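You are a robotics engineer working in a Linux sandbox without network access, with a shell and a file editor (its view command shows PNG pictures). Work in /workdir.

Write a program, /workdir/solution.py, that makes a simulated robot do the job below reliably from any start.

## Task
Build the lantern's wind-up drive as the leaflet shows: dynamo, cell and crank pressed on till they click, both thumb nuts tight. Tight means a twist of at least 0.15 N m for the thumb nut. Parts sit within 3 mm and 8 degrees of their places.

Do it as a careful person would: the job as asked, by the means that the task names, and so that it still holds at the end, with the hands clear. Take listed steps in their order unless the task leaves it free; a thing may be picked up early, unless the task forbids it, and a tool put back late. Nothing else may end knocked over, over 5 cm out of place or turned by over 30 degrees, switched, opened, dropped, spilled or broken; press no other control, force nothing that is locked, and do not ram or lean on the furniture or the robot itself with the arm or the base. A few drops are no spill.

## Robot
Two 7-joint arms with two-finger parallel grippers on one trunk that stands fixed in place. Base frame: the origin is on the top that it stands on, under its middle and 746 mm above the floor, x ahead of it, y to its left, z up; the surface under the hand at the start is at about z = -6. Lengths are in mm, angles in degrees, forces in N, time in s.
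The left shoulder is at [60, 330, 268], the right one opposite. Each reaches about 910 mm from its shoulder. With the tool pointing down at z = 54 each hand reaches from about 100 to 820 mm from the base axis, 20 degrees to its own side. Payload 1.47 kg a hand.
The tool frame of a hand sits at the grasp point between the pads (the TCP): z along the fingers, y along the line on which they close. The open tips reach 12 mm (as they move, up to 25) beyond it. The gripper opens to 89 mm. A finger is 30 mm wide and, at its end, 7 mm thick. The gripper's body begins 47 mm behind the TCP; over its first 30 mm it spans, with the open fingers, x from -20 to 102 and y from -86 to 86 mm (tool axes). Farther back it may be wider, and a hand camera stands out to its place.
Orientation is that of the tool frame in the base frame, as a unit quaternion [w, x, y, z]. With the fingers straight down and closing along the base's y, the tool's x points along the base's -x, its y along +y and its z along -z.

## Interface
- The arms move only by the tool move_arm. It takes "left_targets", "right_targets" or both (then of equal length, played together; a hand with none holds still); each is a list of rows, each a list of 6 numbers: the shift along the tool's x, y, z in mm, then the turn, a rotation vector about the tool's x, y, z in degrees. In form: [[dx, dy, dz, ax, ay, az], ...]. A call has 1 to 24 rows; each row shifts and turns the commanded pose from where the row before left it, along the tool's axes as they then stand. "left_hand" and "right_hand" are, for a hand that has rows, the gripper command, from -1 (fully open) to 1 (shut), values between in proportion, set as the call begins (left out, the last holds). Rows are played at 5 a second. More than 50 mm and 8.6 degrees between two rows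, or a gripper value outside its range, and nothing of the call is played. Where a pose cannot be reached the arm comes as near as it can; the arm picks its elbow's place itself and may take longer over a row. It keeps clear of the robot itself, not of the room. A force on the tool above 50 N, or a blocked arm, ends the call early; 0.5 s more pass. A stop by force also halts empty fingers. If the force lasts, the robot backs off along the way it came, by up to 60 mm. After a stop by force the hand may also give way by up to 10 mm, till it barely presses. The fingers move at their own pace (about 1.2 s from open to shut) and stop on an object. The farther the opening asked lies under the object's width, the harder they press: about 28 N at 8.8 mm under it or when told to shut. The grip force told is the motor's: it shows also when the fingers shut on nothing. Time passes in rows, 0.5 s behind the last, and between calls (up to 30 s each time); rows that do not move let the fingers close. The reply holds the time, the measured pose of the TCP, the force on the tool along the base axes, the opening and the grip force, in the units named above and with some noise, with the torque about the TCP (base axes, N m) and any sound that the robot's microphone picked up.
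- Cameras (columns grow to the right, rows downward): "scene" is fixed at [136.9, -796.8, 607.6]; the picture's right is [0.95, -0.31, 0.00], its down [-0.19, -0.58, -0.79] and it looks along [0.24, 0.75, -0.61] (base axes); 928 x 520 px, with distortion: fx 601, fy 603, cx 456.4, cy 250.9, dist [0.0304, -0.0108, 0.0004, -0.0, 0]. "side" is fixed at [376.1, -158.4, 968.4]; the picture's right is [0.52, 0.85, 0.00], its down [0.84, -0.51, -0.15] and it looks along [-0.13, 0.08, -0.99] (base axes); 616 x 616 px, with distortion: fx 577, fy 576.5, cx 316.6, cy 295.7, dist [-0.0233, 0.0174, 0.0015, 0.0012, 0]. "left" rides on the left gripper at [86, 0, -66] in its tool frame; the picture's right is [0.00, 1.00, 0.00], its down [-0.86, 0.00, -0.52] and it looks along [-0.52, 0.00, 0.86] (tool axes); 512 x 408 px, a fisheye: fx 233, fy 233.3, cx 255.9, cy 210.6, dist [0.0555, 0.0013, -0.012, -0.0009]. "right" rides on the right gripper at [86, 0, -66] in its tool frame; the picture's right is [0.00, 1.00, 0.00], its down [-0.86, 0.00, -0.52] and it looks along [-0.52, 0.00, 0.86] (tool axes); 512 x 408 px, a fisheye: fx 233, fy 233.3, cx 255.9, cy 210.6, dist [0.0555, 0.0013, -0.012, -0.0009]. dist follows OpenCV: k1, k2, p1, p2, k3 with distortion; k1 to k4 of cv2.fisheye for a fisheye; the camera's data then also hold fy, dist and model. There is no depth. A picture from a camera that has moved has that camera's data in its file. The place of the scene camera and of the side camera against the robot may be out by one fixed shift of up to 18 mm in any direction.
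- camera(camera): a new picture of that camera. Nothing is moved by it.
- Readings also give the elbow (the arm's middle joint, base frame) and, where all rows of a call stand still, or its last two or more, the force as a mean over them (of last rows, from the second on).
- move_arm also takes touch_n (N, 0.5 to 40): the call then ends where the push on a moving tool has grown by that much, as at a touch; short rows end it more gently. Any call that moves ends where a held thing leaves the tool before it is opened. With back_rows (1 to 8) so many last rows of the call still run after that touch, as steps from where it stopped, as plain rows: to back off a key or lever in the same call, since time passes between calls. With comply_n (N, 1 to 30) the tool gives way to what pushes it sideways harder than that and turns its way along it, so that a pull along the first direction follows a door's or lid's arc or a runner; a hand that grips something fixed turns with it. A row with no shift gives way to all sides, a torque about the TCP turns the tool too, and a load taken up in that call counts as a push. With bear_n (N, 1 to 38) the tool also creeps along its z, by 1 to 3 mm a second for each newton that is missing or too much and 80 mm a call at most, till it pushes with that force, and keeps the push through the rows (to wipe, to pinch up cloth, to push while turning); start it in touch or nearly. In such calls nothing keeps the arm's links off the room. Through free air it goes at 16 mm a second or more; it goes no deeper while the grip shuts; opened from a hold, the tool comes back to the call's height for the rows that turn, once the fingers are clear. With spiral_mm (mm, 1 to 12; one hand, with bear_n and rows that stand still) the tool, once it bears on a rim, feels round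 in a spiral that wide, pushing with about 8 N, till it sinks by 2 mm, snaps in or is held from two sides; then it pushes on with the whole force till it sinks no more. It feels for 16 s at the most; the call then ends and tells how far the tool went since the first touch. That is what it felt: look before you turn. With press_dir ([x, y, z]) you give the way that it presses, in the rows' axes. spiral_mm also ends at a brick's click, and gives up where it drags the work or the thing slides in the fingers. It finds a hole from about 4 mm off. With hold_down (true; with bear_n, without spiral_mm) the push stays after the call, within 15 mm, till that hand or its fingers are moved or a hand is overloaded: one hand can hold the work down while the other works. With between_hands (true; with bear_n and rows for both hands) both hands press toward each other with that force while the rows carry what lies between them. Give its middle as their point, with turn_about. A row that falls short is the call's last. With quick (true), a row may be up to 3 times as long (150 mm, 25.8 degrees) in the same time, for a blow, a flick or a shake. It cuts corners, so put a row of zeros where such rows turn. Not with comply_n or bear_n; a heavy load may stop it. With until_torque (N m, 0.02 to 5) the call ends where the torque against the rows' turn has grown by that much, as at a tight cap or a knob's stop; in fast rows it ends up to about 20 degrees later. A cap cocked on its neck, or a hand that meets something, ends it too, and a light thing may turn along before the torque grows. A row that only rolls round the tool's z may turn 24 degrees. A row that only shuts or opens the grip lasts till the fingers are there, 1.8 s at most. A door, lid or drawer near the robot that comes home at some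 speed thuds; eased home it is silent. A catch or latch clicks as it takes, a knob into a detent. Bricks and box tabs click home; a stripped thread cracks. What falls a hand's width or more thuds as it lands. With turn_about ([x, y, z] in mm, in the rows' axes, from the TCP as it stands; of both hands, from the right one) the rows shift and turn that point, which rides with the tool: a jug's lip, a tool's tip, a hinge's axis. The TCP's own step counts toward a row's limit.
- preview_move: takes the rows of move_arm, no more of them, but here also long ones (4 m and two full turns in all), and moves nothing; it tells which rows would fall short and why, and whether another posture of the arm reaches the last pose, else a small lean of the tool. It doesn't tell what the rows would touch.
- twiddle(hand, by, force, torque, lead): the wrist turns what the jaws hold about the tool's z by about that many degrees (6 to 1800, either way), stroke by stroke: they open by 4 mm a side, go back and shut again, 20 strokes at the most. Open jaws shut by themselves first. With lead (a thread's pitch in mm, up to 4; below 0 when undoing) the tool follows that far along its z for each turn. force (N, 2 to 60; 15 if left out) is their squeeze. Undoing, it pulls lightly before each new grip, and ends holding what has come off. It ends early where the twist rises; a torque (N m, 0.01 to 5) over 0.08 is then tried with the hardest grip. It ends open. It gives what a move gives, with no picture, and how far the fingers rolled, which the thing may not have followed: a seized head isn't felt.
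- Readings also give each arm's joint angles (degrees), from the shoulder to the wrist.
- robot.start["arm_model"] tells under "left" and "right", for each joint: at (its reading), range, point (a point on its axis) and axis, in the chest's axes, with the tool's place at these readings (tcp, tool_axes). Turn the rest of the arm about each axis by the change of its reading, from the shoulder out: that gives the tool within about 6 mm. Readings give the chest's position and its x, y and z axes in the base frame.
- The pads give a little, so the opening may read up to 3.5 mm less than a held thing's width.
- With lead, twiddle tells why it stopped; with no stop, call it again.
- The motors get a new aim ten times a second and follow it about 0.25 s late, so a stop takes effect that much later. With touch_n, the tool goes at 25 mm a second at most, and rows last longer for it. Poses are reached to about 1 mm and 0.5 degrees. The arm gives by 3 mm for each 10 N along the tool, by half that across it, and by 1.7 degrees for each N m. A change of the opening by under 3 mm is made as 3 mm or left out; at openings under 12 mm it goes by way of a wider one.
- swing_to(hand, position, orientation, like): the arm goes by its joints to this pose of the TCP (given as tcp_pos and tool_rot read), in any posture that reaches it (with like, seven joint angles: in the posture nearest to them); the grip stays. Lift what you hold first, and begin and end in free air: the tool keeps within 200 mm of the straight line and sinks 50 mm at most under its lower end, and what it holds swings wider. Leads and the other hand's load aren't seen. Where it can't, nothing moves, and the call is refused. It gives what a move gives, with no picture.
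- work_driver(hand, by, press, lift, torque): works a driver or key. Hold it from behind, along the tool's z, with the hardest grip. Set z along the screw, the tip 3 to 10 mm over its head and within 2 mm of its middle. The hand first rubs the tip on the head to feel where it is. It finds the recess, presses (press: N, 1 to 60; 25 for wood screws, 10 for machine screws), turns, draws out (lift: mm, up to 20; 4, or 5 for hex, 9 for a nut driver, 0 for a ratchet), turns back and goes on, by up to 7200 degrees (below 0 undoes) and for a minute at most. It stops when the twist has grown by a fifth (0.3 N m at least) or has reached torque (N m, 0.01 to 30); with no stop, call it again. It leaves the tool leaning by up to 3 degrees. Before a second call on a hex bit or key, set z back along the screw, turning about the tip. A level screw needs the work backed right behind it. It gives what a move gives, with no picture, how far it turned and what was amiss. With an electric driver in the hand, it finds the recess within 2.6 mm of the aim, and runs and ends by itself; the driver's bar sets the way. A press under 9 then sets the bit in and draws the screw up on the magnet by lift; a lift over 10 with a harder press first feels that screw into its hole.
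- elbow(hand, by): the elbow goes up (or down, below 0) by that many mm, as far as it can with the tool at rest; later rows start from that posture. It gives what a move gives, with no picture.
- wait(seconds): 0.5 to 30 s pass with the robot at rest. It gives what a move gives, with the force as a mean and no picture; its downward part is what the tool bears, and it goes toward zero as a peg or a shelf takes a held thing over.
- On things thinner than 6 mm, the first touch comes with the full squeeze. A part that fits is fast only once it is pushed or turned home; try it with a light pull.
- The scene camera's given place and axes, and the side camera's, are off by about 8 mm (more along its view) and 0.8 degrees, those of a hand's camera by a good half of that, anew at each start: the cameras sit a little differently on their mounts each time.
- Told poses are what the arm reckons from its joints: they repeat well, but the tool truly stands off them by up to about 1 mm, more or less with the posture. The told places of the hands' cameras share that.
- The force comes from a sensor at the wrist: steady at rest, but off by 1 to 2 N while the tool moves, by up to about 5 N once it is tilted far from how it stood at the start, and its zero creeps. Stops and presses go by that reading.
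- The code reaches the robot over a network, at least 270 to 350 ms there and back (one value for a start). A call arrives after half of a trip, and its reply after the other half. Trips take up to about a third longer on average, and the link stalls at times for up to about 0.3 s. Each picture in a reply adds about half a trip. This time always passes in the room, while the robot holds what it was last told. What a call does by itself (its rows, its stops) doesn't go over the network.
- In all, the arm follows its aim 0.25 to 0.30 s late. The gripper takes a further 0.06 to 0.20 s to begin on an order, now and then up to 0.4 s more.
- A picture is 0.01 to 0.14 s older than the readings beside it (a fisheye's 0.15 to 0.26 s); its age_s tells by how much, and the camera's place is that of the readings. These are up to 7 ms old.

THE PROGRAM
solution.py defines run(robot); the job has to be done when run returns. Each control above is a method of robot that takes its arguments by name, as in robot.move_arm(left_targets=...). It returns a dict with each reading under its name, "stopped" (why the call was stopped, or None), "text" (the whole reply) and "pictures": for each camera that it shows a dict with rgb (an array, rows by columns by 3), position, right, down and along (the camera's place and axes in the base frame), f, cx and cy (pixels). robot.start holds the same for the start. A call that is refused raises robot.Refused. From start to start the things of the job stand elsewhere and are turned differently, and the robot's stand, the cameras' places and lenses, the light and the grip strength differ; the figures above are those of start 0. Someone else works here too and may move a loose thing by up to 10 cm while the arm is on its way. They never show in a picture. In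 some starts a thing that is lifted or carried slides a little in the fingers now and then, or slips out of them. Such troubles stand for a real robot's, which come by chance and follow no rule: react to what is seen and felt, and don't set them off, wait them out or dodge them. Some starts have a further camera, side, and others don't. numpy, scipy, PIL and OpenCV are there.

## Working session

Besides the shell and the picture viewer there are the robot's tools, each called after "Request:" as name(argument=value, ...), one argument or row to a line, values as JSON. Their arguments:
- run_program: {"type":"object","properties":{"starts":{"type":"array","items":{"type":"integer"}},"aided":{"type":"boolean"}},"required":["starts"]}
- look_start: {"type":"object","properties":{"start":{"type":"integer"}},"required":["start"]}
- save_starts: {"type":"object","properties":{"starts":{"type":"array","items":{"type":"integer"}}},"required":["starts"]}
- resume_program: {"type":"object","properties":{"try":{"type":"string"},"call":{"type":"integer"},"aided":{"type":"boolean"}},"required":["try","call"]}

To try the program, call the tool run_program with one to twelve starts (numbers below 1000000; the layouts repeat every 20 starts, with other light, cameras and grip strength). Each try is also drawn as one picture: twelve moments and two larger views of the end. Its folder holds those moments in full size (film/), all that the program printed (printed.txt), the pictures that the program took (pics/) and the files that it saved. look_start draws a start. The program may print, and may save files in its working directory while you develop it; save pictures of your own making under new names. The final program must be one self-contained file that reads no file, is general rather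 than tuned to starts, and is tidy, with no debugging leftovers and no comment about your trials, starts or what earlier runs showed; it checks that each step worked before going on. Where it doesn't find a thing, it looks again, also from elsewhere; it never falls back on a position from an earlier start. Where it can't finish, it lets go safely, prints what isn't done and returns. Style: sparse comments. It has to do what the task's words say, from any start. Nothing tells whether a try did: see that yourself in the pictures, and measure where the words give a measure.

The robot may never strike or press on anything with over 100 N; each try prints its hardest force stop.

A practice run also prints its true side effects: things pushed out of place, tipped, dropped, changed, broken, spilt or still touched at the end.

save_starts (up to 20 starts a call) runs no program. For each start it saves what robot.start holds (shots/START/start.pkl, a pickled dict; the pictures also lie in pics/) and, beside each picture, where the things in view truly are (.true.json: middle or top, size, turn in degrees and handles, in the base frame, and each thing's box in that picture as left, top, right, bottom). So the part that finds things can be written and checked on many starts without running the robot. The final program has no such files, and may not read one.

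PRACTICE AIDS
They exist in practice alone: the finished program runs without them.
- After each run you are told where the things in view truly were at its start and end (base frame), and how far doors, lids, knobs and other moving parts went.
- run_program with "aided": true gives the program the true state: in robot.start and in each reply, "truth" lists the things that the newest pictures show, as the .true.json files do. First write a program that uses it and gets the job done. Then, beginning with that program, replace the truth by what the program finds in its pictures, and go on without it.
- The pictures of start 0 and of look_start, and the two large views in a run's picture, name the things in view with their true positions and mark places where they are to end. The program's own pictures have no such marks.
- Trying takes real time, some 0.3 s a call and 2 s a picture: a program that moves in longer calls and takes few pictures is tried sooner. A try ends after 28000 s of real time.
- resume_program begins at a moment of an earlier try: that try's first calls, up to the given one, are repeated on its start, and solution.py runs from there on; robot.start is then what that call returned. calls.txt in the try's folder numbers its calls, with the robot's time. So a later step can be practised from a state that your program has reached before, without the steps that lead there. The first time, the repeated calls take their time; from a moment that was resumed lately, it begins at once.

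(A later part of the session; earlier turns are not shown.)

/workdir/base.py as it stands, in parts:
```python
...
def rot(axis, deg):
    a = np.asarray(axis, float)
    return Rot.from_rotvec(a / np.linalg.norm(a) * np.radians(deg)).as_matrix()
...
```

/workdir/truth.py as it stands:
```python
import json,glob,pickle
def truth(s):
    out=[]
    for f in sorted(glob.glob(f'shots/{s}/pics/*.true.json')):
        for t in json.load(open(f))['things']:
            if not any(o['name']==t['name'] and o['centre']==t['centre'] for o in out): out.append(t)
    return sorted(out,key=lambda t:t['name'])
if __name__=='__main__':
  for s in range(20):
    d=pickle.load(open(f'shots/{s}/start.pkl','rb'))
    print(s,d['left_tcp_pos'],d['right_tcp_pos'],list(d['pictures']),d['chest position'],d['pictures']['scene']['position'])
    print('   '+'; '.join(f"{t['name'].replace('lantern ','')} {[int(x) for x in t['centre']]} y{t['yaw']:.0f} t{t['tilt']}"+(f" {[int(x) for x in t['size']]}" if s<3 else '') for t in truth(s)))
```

View /workdir/runs/002_start0/film.png

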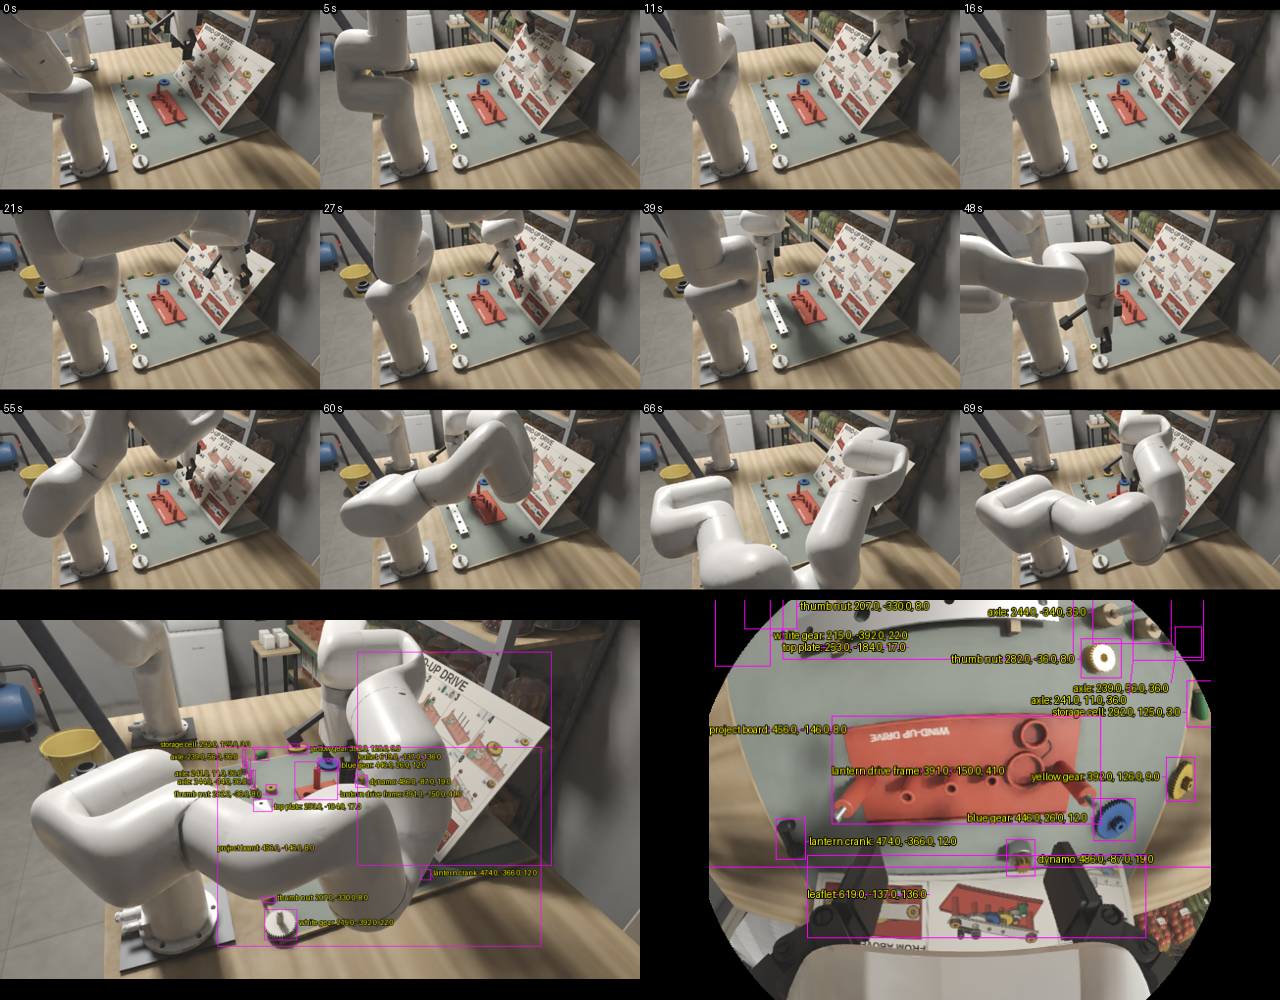

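```bash
cd /workdir; cat > vis.py <<'E'
import numpy as np, cv2, pickle, glob
from base import *
def project(pic, P):
    P = np.asarray(P, float)
    d = P - pic['position']
    x, y, z = d @ pic['right'], d @ pic['down'], d @ pic['along']
    k = pic['dist']
    if pic['model'] == 'fisheye':
        r = np.hypot(x, y) + 1e-9; t = np.arctan2(r, z); t2 = t * t
        s = t * (1 + t2 * (k[0] + t2 * (k[1] + t2 * (k[2] + t2 * k[3])))) / r
        u, v = x * s, y * s
    else:
        x, y = x / z, y / z; r2 = x * x + y * y
        s = 1 + r2 * (k[0] + r2 * (k[1] + r2 * k[4]))
        u = x * s + 2 * k[2] * x * y + k[3] * (r2 + 2 * x * x)
        v = y * s + k[2] * (r2 + 2 * y * y) + 2 * k[3] * x * y
    return np.stack([pic['f'] * u + pic['cx'], pic['fy'] * v + pic['cy']], -1)
def plane_view(pic, c, eu, ev, w, h, res):
    uu, vv = np.meshgrid((np.arange(int(w/res)) - w/res / 2) * res, (np.arange(int(h/res)) - h/res / 2) * res)
    P = np.asarray(c) + uu[..., None] * eu + vv[..., None] * ev
    m = project(pic, P).astype(np.float32)
    return cv2.remap(pic['rgb'], m[..., 0], m[..., 1], cv2.INTER_CUBIC)
def look_at(pic, c, w=80, px=400):
    d = np.asarray(c,float) - pic['position']; d /= np.linalg.norm(d)
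    up = Z if abs(d[2])<0.98 else X
    r = np.cross(d, up); r /= np.linalg.norm(r); dn = np.cross(d, r)
    return plane_view(pic, c, r, dn, w, w, w / px)
def save(f, im): cv2.imwrite(f, np.ascontiguousarray(im[..., ::-1]) if im.ndim==3 else im)
def tile(ims, n):
    ims = list(ims)
    h=max(i.shape[0] for i in ims); w=max(i.shape[1] for i in ims)
    ims=[np.pad(i,((0,h-i.shape[0]),(0,w-i.shape[1]),(0,0))) for i in ims]
    while len(ims) % n: ims.append(ims[0] * 0)
    return np.vstack([np.hstack(ims[i:i + n]) for i in range(0, len(ims), n)])
E
cat > t1.py <<'E'
from vis import *
c=np.array([619,-137,136.]);Ry=rot(Z,3)
up = Ry @ np.array([0.574, 0, 0.819]); side = Ry @ Y
fs=sorted(glob.glob('runs/002_start0/snap*leaf.pkl'));i=0;ims=[]
for v in (85, 0, -85):
    for u in (150, 50, -50, -150):
        pic,d=pickle.load(open(fs[i],'rb'));i+=1
        ims.append(plane_view(pic,c+up*(v*1.08-15)+side*u*1.02,-side,-up,125,115,0.2))
save('/tmp/a.png',tile([ims[i] for i in (0,1,2,3)],2))
save('/tmp/b.png',tile([ims[i] for i in (4,5,6,7)],2))
save('/tmp/c.png',tile([ims[i] for i in (8,9,10,11)],2))
E
python3 t1.py
```

```text
(no output)
```

View /tmp/a.png

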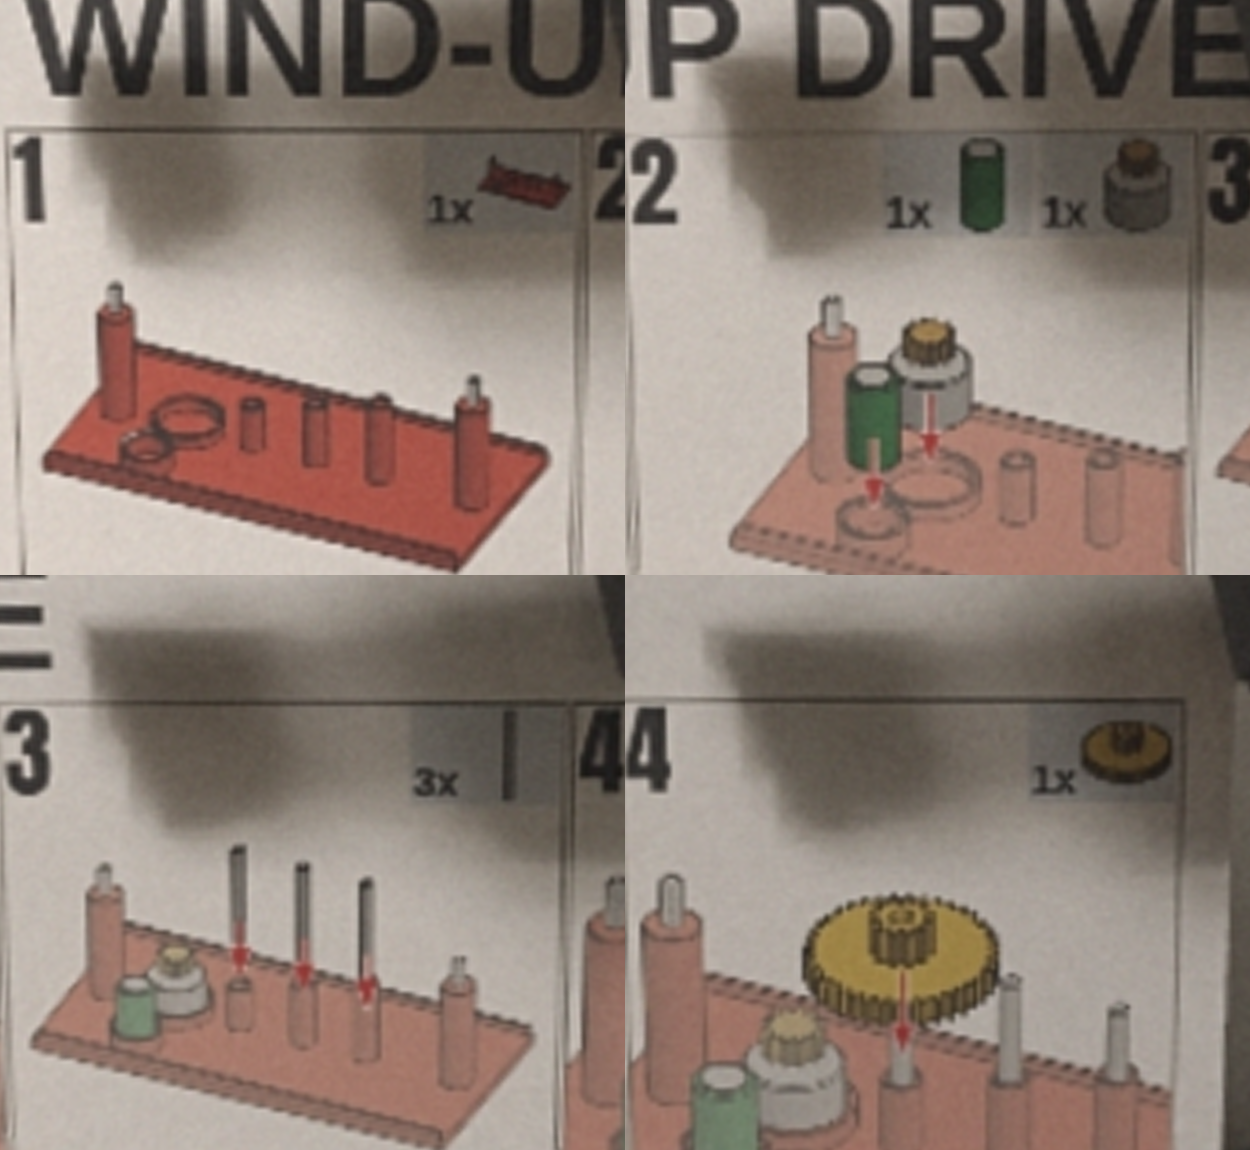

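View /tmp/b.png

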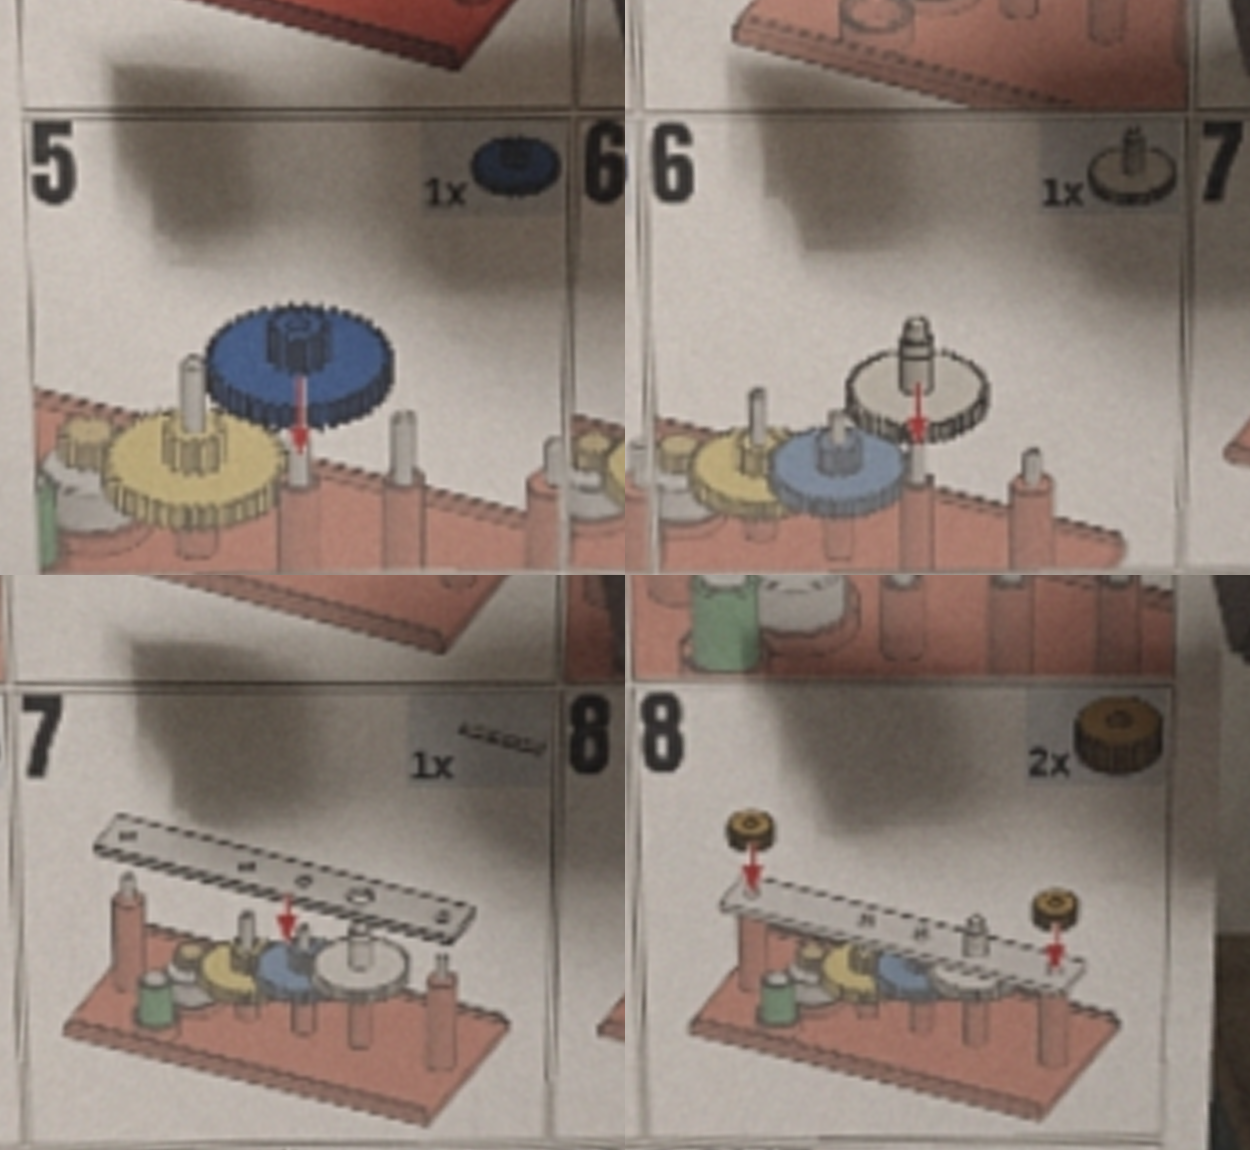

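View /tmp/c.png

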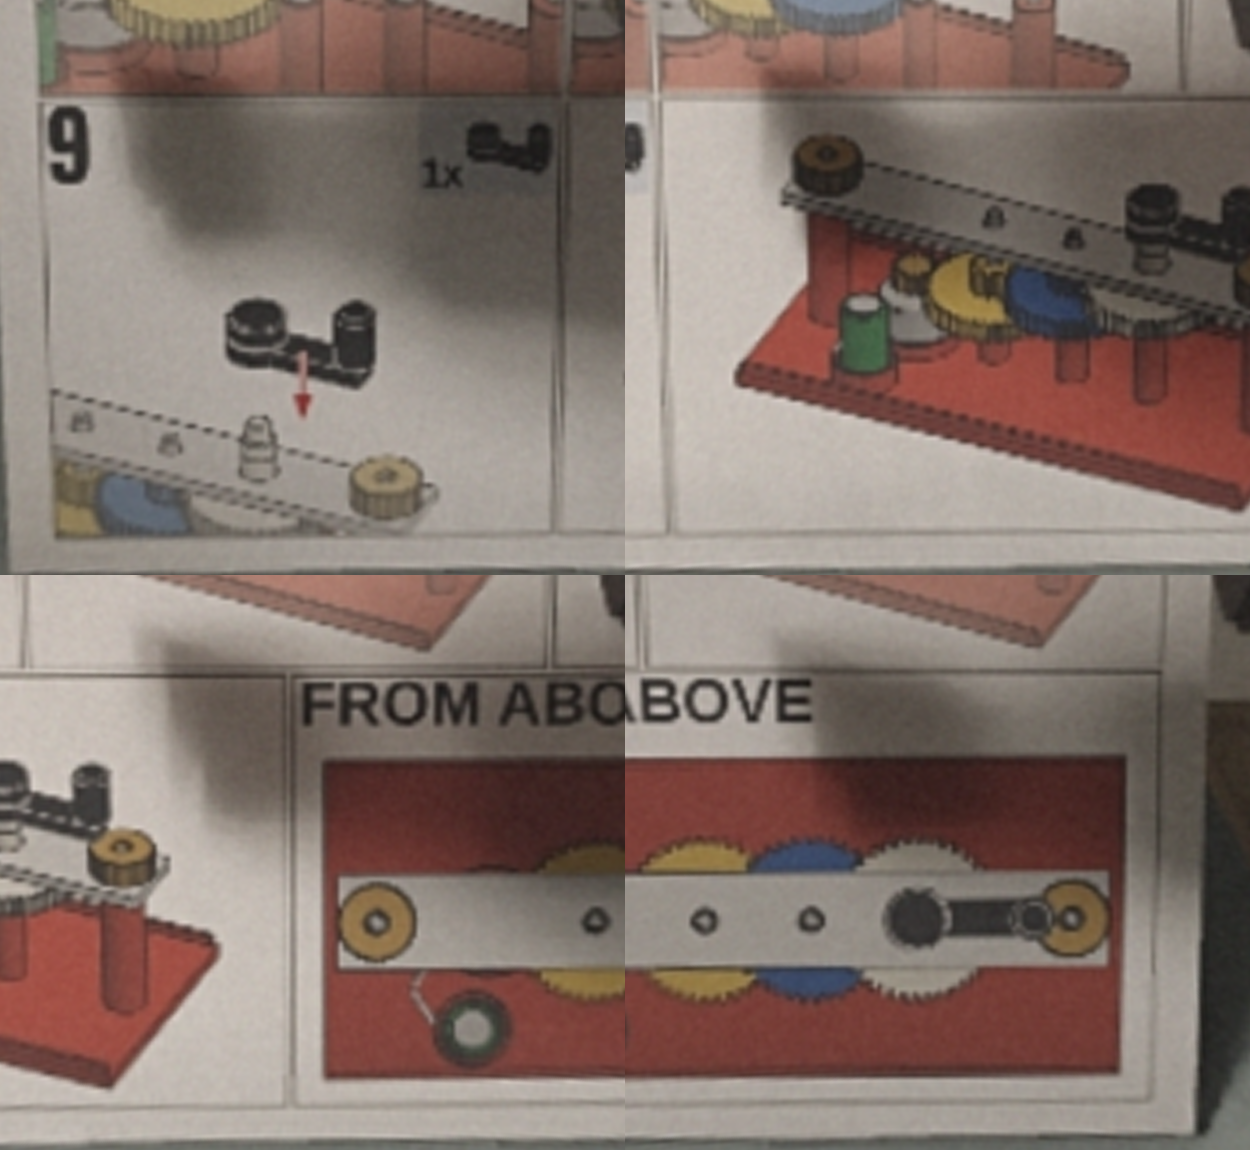

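```bash
cd /workdir; cat > t1.py <<'E'
from vis import *
fs=sorted(glob.glob('runs/002_start0/snap*.pkl'))[12:];ims=[]
for f in fs:
    pic,d=pickle.load(open(f,'rb'))
    p=np.array(d['right_tcp_pos'])
    t=min(d['truth'],key=lambda t:np.hypot(t['centre'][0]+10-p[0],t['centre'][1]-p[1]))
    ims.append(look_at(pic,t['centre'],90 if max(t['size'])<100 else 240,400))
    print(t)
save('/tmp/a.png',tile(ims[1:],4))
E
python3 t1.py
```

```text
Traceback (most recent call last):
  File "/workdir/t1.py", line 5, in <module>
    p=np.array(d['right_tcp_pos'])
               ~^^^^^^^^^^^^^^^^^
KeyError: 'right_tcp_pos'
```

View /tmp/a.png

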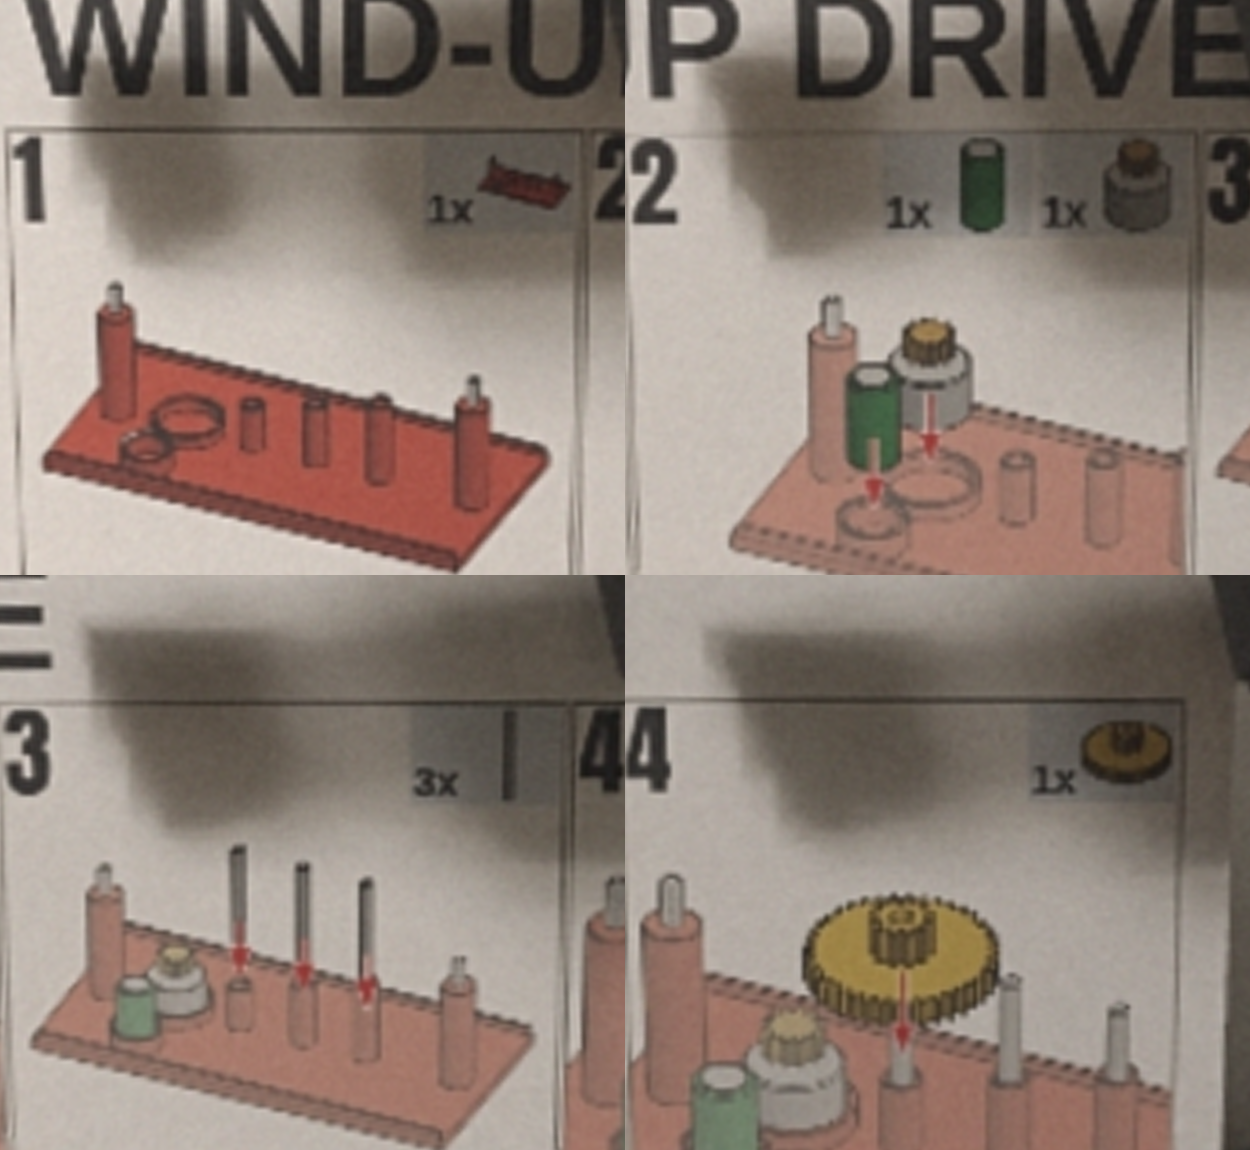

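```bash
cd /workdir; cat > t1.py <<'E'
from vis import *
fs=sorted(glob.glob('runs/002_start0/snap*.pkl'))[12:];ims=[]
for f in fs:
    pic,d=pickle.load(open(f,'rb'))
    p=pic['position']+[86,0,0]
    t=min(d['truth'],key=lambda t:np.hypot(t['centre'][0]+10-p[0],t['centre'][1]-p[1]))
    ims.append(look_at(pic,t['centre'],90 if max(t['size'])<100 else 240,400))
    print(t)
print(d.keys(), d['text'])
save('/tmp/a.png',tile(ims[1:],4))
E
python3 t1.py
```

```text
{'name': 'axle', 'centre': [239.0, 56.0, 36.0], 'size': [6.0, 6.0, 66.0], 'yaw': -87.0, 'tilt': 0, 'foot_top_z': [3.0, 69.0]}
{'name': 'axle', 'centre': [241.0, 11.0, 36.0], 'size': [6.0, 6.0, 66.0], 'yaw': -87.0, 'tilt': 0, 'foot_top_z': [3.0, 69.0]}
{'name': 'axle', 'centre': [244.0, -34.0, 36.0], 'size': [6.0, 6.0, 66.0], 'yaw': -87.0, 'tilt': 0, 'foot_top_z': [3.0, 69.0]}
{'name': 'yellow gear', 'centre': [392.0, 126.0, 9.0], 'size': [49.0, 49.0, 19.0], 'yaw': 164.0, 'tilt': 14, 'foot_top_z': [-8.0, 26.0]}
{'name': 'blue gear', 'centre': [446.0, 26.0, 12.0], 'size': [49.0, 49.0, 19.0], 'yaw': 113.0, 'tilt': 0, 'foot_top_z': [3.0, 22.0]}
{'name': 'white gear', 'centre': [215.0, -392.0, 22.0], 'size': [49.0, 49.0, 38.0], 'yaw': -54.0, 'tilt': 0, 'foot_top_z': [3.0, 41.0]}
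{'name': 'top plate', 'centre': [253.0, -184.0, 17.0], 'size': [204.0, 30.0, 5.0], 'yaw': -87.0, 'tilt': 0, 'foot_top_z': [15.0, 20.0]}
{'name': 'dynamo', 'centre': [486.0, -87.0, 19.0], 'size': [28.0, 28.0, 32.0], 'yaw': -31.0, 'tilt': 0, 'foot_top_z': [3.0, 35.0]}
{'name': 'storage cell', 'centre': [292.0, 125.0, 3.0], 'size': [18.0, 18.0, 34.0], 'yaw': 121.0, 'tilt': 90, 'foot_top_z': [-10.0, 15.0]}
{'name': 'thumb nut', 'centre': [282.0, -36.0, 8.0], 'size': [24.0, 24.0, 11.0], 'yaw': -101.0, 'tilt': 0, 'foot_top_z': [3.0, 14.0]}
{'name': 'thumb nut', 'centre': [207.0, -330.0, 8.0], 'size': [24.0, 24.0, 11.0], 'yaw': 15.0, 'tilt': 0, 'foot_top_z': [3.0, 14.0]}
{'name': 'lantern crank', 'centre': [474.0, -366.0, 12.0], 'size': [53.0, 20.0, 28.0], 'yaw': -168.0, 'tilt': 90, 'foot_top_z': [-1.0, 24.0]}
{'name': 'lantern drive frame', 'centre': [391.0, -150.0, 41.0], 'size': [212.0, 100.0, 76.0], 'yaw': -87.0, 'tilt': 0, 'foot_top_z': [3.0, 79.0]}
dict_keys(['stopped', 'text', 'taken', 'truth']) taken
```

View /tmp/a.png

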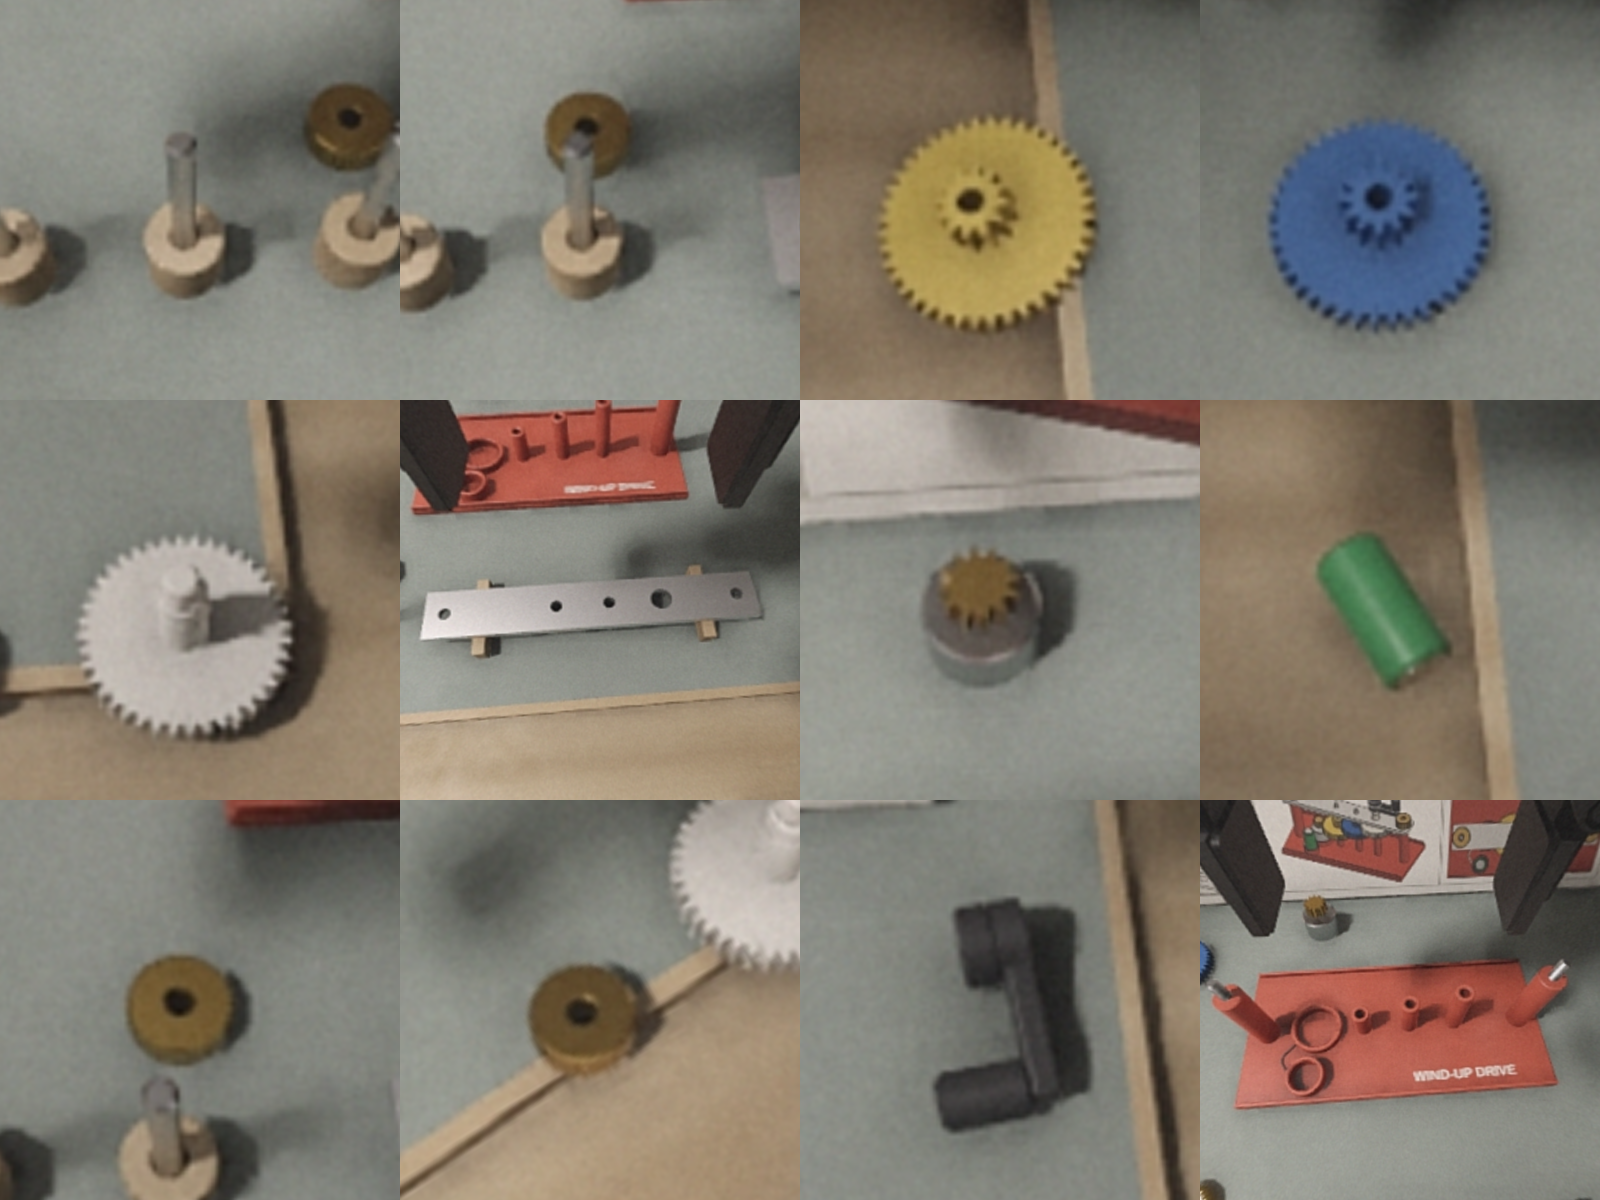

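```bash
cd /workdir; cat > t1.py <<'E'
from vis import *
from truth import truth
ims=[];ims2=[]
for s in range(20):
    d=pickle.load(open(f'shots/{s}/start.pkl','rb'))
    ims.append(cv2.resize(d['pictures']['right']['rgb'][::-1,::-1],None,fx=0.78,fy=0.78,interpolation=cv2.INTER_AREA))
    ims2.append(cv2.resize(d['pictures']['scene']['rgb'],(464,260),interpolation=cv2.INTER_AREA))
    print(s,[(c,p['rgb'].shape,p['f'],p['model']) for c,p in d['pictures'].items()])
save('/tmp/a.png',tile(ims,5));save('/tmp/b.png',tile(ims2,4))
E
python3 t1.py
```

```text
0 [('scene', (520, 928, 3), 601.0, 'radial'), ('right', (408, 512, 3), 233.0, 'fisheye'), ('left', (408, 512, 3), 233.0, 'fisheye'), ('side', (616, 616, 3), 577.0, 'radial')]
1 [('scene', (520, 928, 3), 560.0, 'radial'), ('right', (408, 512, 3), 233.0, 'fisheye'), ('left', (408, 512, 3), 233.0, 'fisheye'), ('side', (616, 616, 3), 649.6, 'radial')]
2 [('scene', (520, 928, 3), 706.6, 'radial'), ('right', (408, 512, 3), 233.0, 'fisheye'), ('left', (408, 512, 3), 233.0, 'fisheye'), ('side', (616, 616, 3), 751.8, 'radial')]
3 [('scene', (520, 928, 3), 618.0, 'radial'), ('right', (408, 512, 3), 233.0, 'fisheye'), ('left', (408, 512, 3), 233.0, 'fisheye'), ('side', (616, 616, 3), 580.9, 'radial')]
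4 [('scene', (520, 928, 3), 574.6, 'radial'), ('right', (408, 512, 3), 233.0, 'fisheye'), ('left', (408, 512, 3), 233.0, 'fisheye'), ('side', (616, 616, 3), 587.6, 'radial')]
5 [('scene', (520, 928, 3), 619.3, 'radial'), ('right', (408, 512, 3), 233.0, 'fisheye'), ('left', (408, 512, 3), 233.0, 'fisheye'), ('side', (616, 616, 3), 657.1, 'radial')]
6 [('scene', (520, 928, 3), 632.5, 'radial'), ('right', (408, 512, 3), 233.0, 'fisheye'), ('left', (408, 512, 3), 233.0, 'fisheye'), ('side', (616, 616, 3), 824.8, 'radial')]
7 [('scene', (520, 928, 3), 706.6, 'radial'), ('right', (408, 512, 3), 233.0, 'fisheye'), ('left', (408, 512, 3), 233.0, 'fisheye'), ('side', (616, 616, 3), 618.5, 'radial')]
8 [('scene', (520, 928, 3), 706.6, 'radial'), ('right', (408, 512, 3), 233.0, 'fisheye'), ('left', (408, 512, 3), 233.0, 'fisheye'), ('side', (616, 616, 3), 602.9, 'radial')]
9 [('scene', (520, 928, 3), 648.8, 'radial'), ('right', (408, 512, 3), 233.0, 'fisheye'), ('left', (408, 512, 3), 233.0, 'fisheye'), ('side', (616, 616, 3), 628.3, 'radial')]
10 [('scene', (520, 928, 3), 605.8, 'radial'), ('right', (408, 512, 3), 233.0, 'fisheye'), ('left', (408, 512, 3), 233.0, 'fisheye'), ('side', (616, 616, 3), 778.9, 'radial')]
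11 [('scene', (520, 928, 3), 649.5, 'radial'), ('right', (408, 512, 3), 233.0, 'fisheye'), ('left', (408, 512, 3), 233.0, 'fisheye'), ('side', (616, 616, 3), 634.2, 'radial')]
12 [('scene', (520, 928, 3), 564.8, 'radial'), ('right', (408, 512, 3), 233.0, 'fisheye'), ('left', (408, 512, 3), 233.0, 'fisheye'), ('side', (616, 616, 3), 663.4, 'radial')]
13 [('scene', (520, 928, 3), 596.7, 'radial'), ('right', (408, 512, 3), 233.0, 'fisheye'), ('left', (408, 512, 3), 233.0, 'fisheye'), ('side', (616, 616, 3), 625.7, 'radial')]
14 [('scene', (520, 928, 3), 628.5, 'radial'), ('right', (408, 512, 3), 233.0, 'fisheye'), ('left', (408, 512, 3), 233.0, 'fisheye'), ('side', (616, 616, 3), 636.7, 'radial')]
15 [('scene', (520, 928, 3), 585.3, 'radial'), ('right', (408, 512, 3), 233.0, 'fisheye'), ('left', (408, 512, 3), 233.0, 'fisheye'), ('side', (616, 616, 3), 701.9, 'radial')]
16 [('scene', (520, 928, 3), 706.6, 'radial'), ('right', (408, 512, 3), 233.0, 'fisheye'), ('left', (408, 512, 3), 233.0, 'fisheye'), ('side', (616, 616, 3), 564.0, 'radial')]
17 [('scene', (520, 928, 3), 706.6, 'radial'), ('right', (408, 512, 3), 233.0, 'fisheye'), ('left', (408, 512, 3), 233.0, 'fisheye'), ('side', (616, 616, 3), 824.8, 'radial')]
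18 [('scene', (520, 928, 3), 699.5, 'radial'), ('right', (408, 512, 3), 233.0, 'fisheye'), ('left', (408, 512, 3), 233.0, 'fisheye'), ('side', (616, 616, 3), 609.3, 'radial')]
19 [('scene', (520, 928, 3), 703.3, 'radial'), ('right', (408, 512, 3), 233.0, 'fisheye'), ('left', (408, 512, 3), 233.0, 'fisheye'), ('side', (616, 616, 3), 725.6, 'radial')]
```

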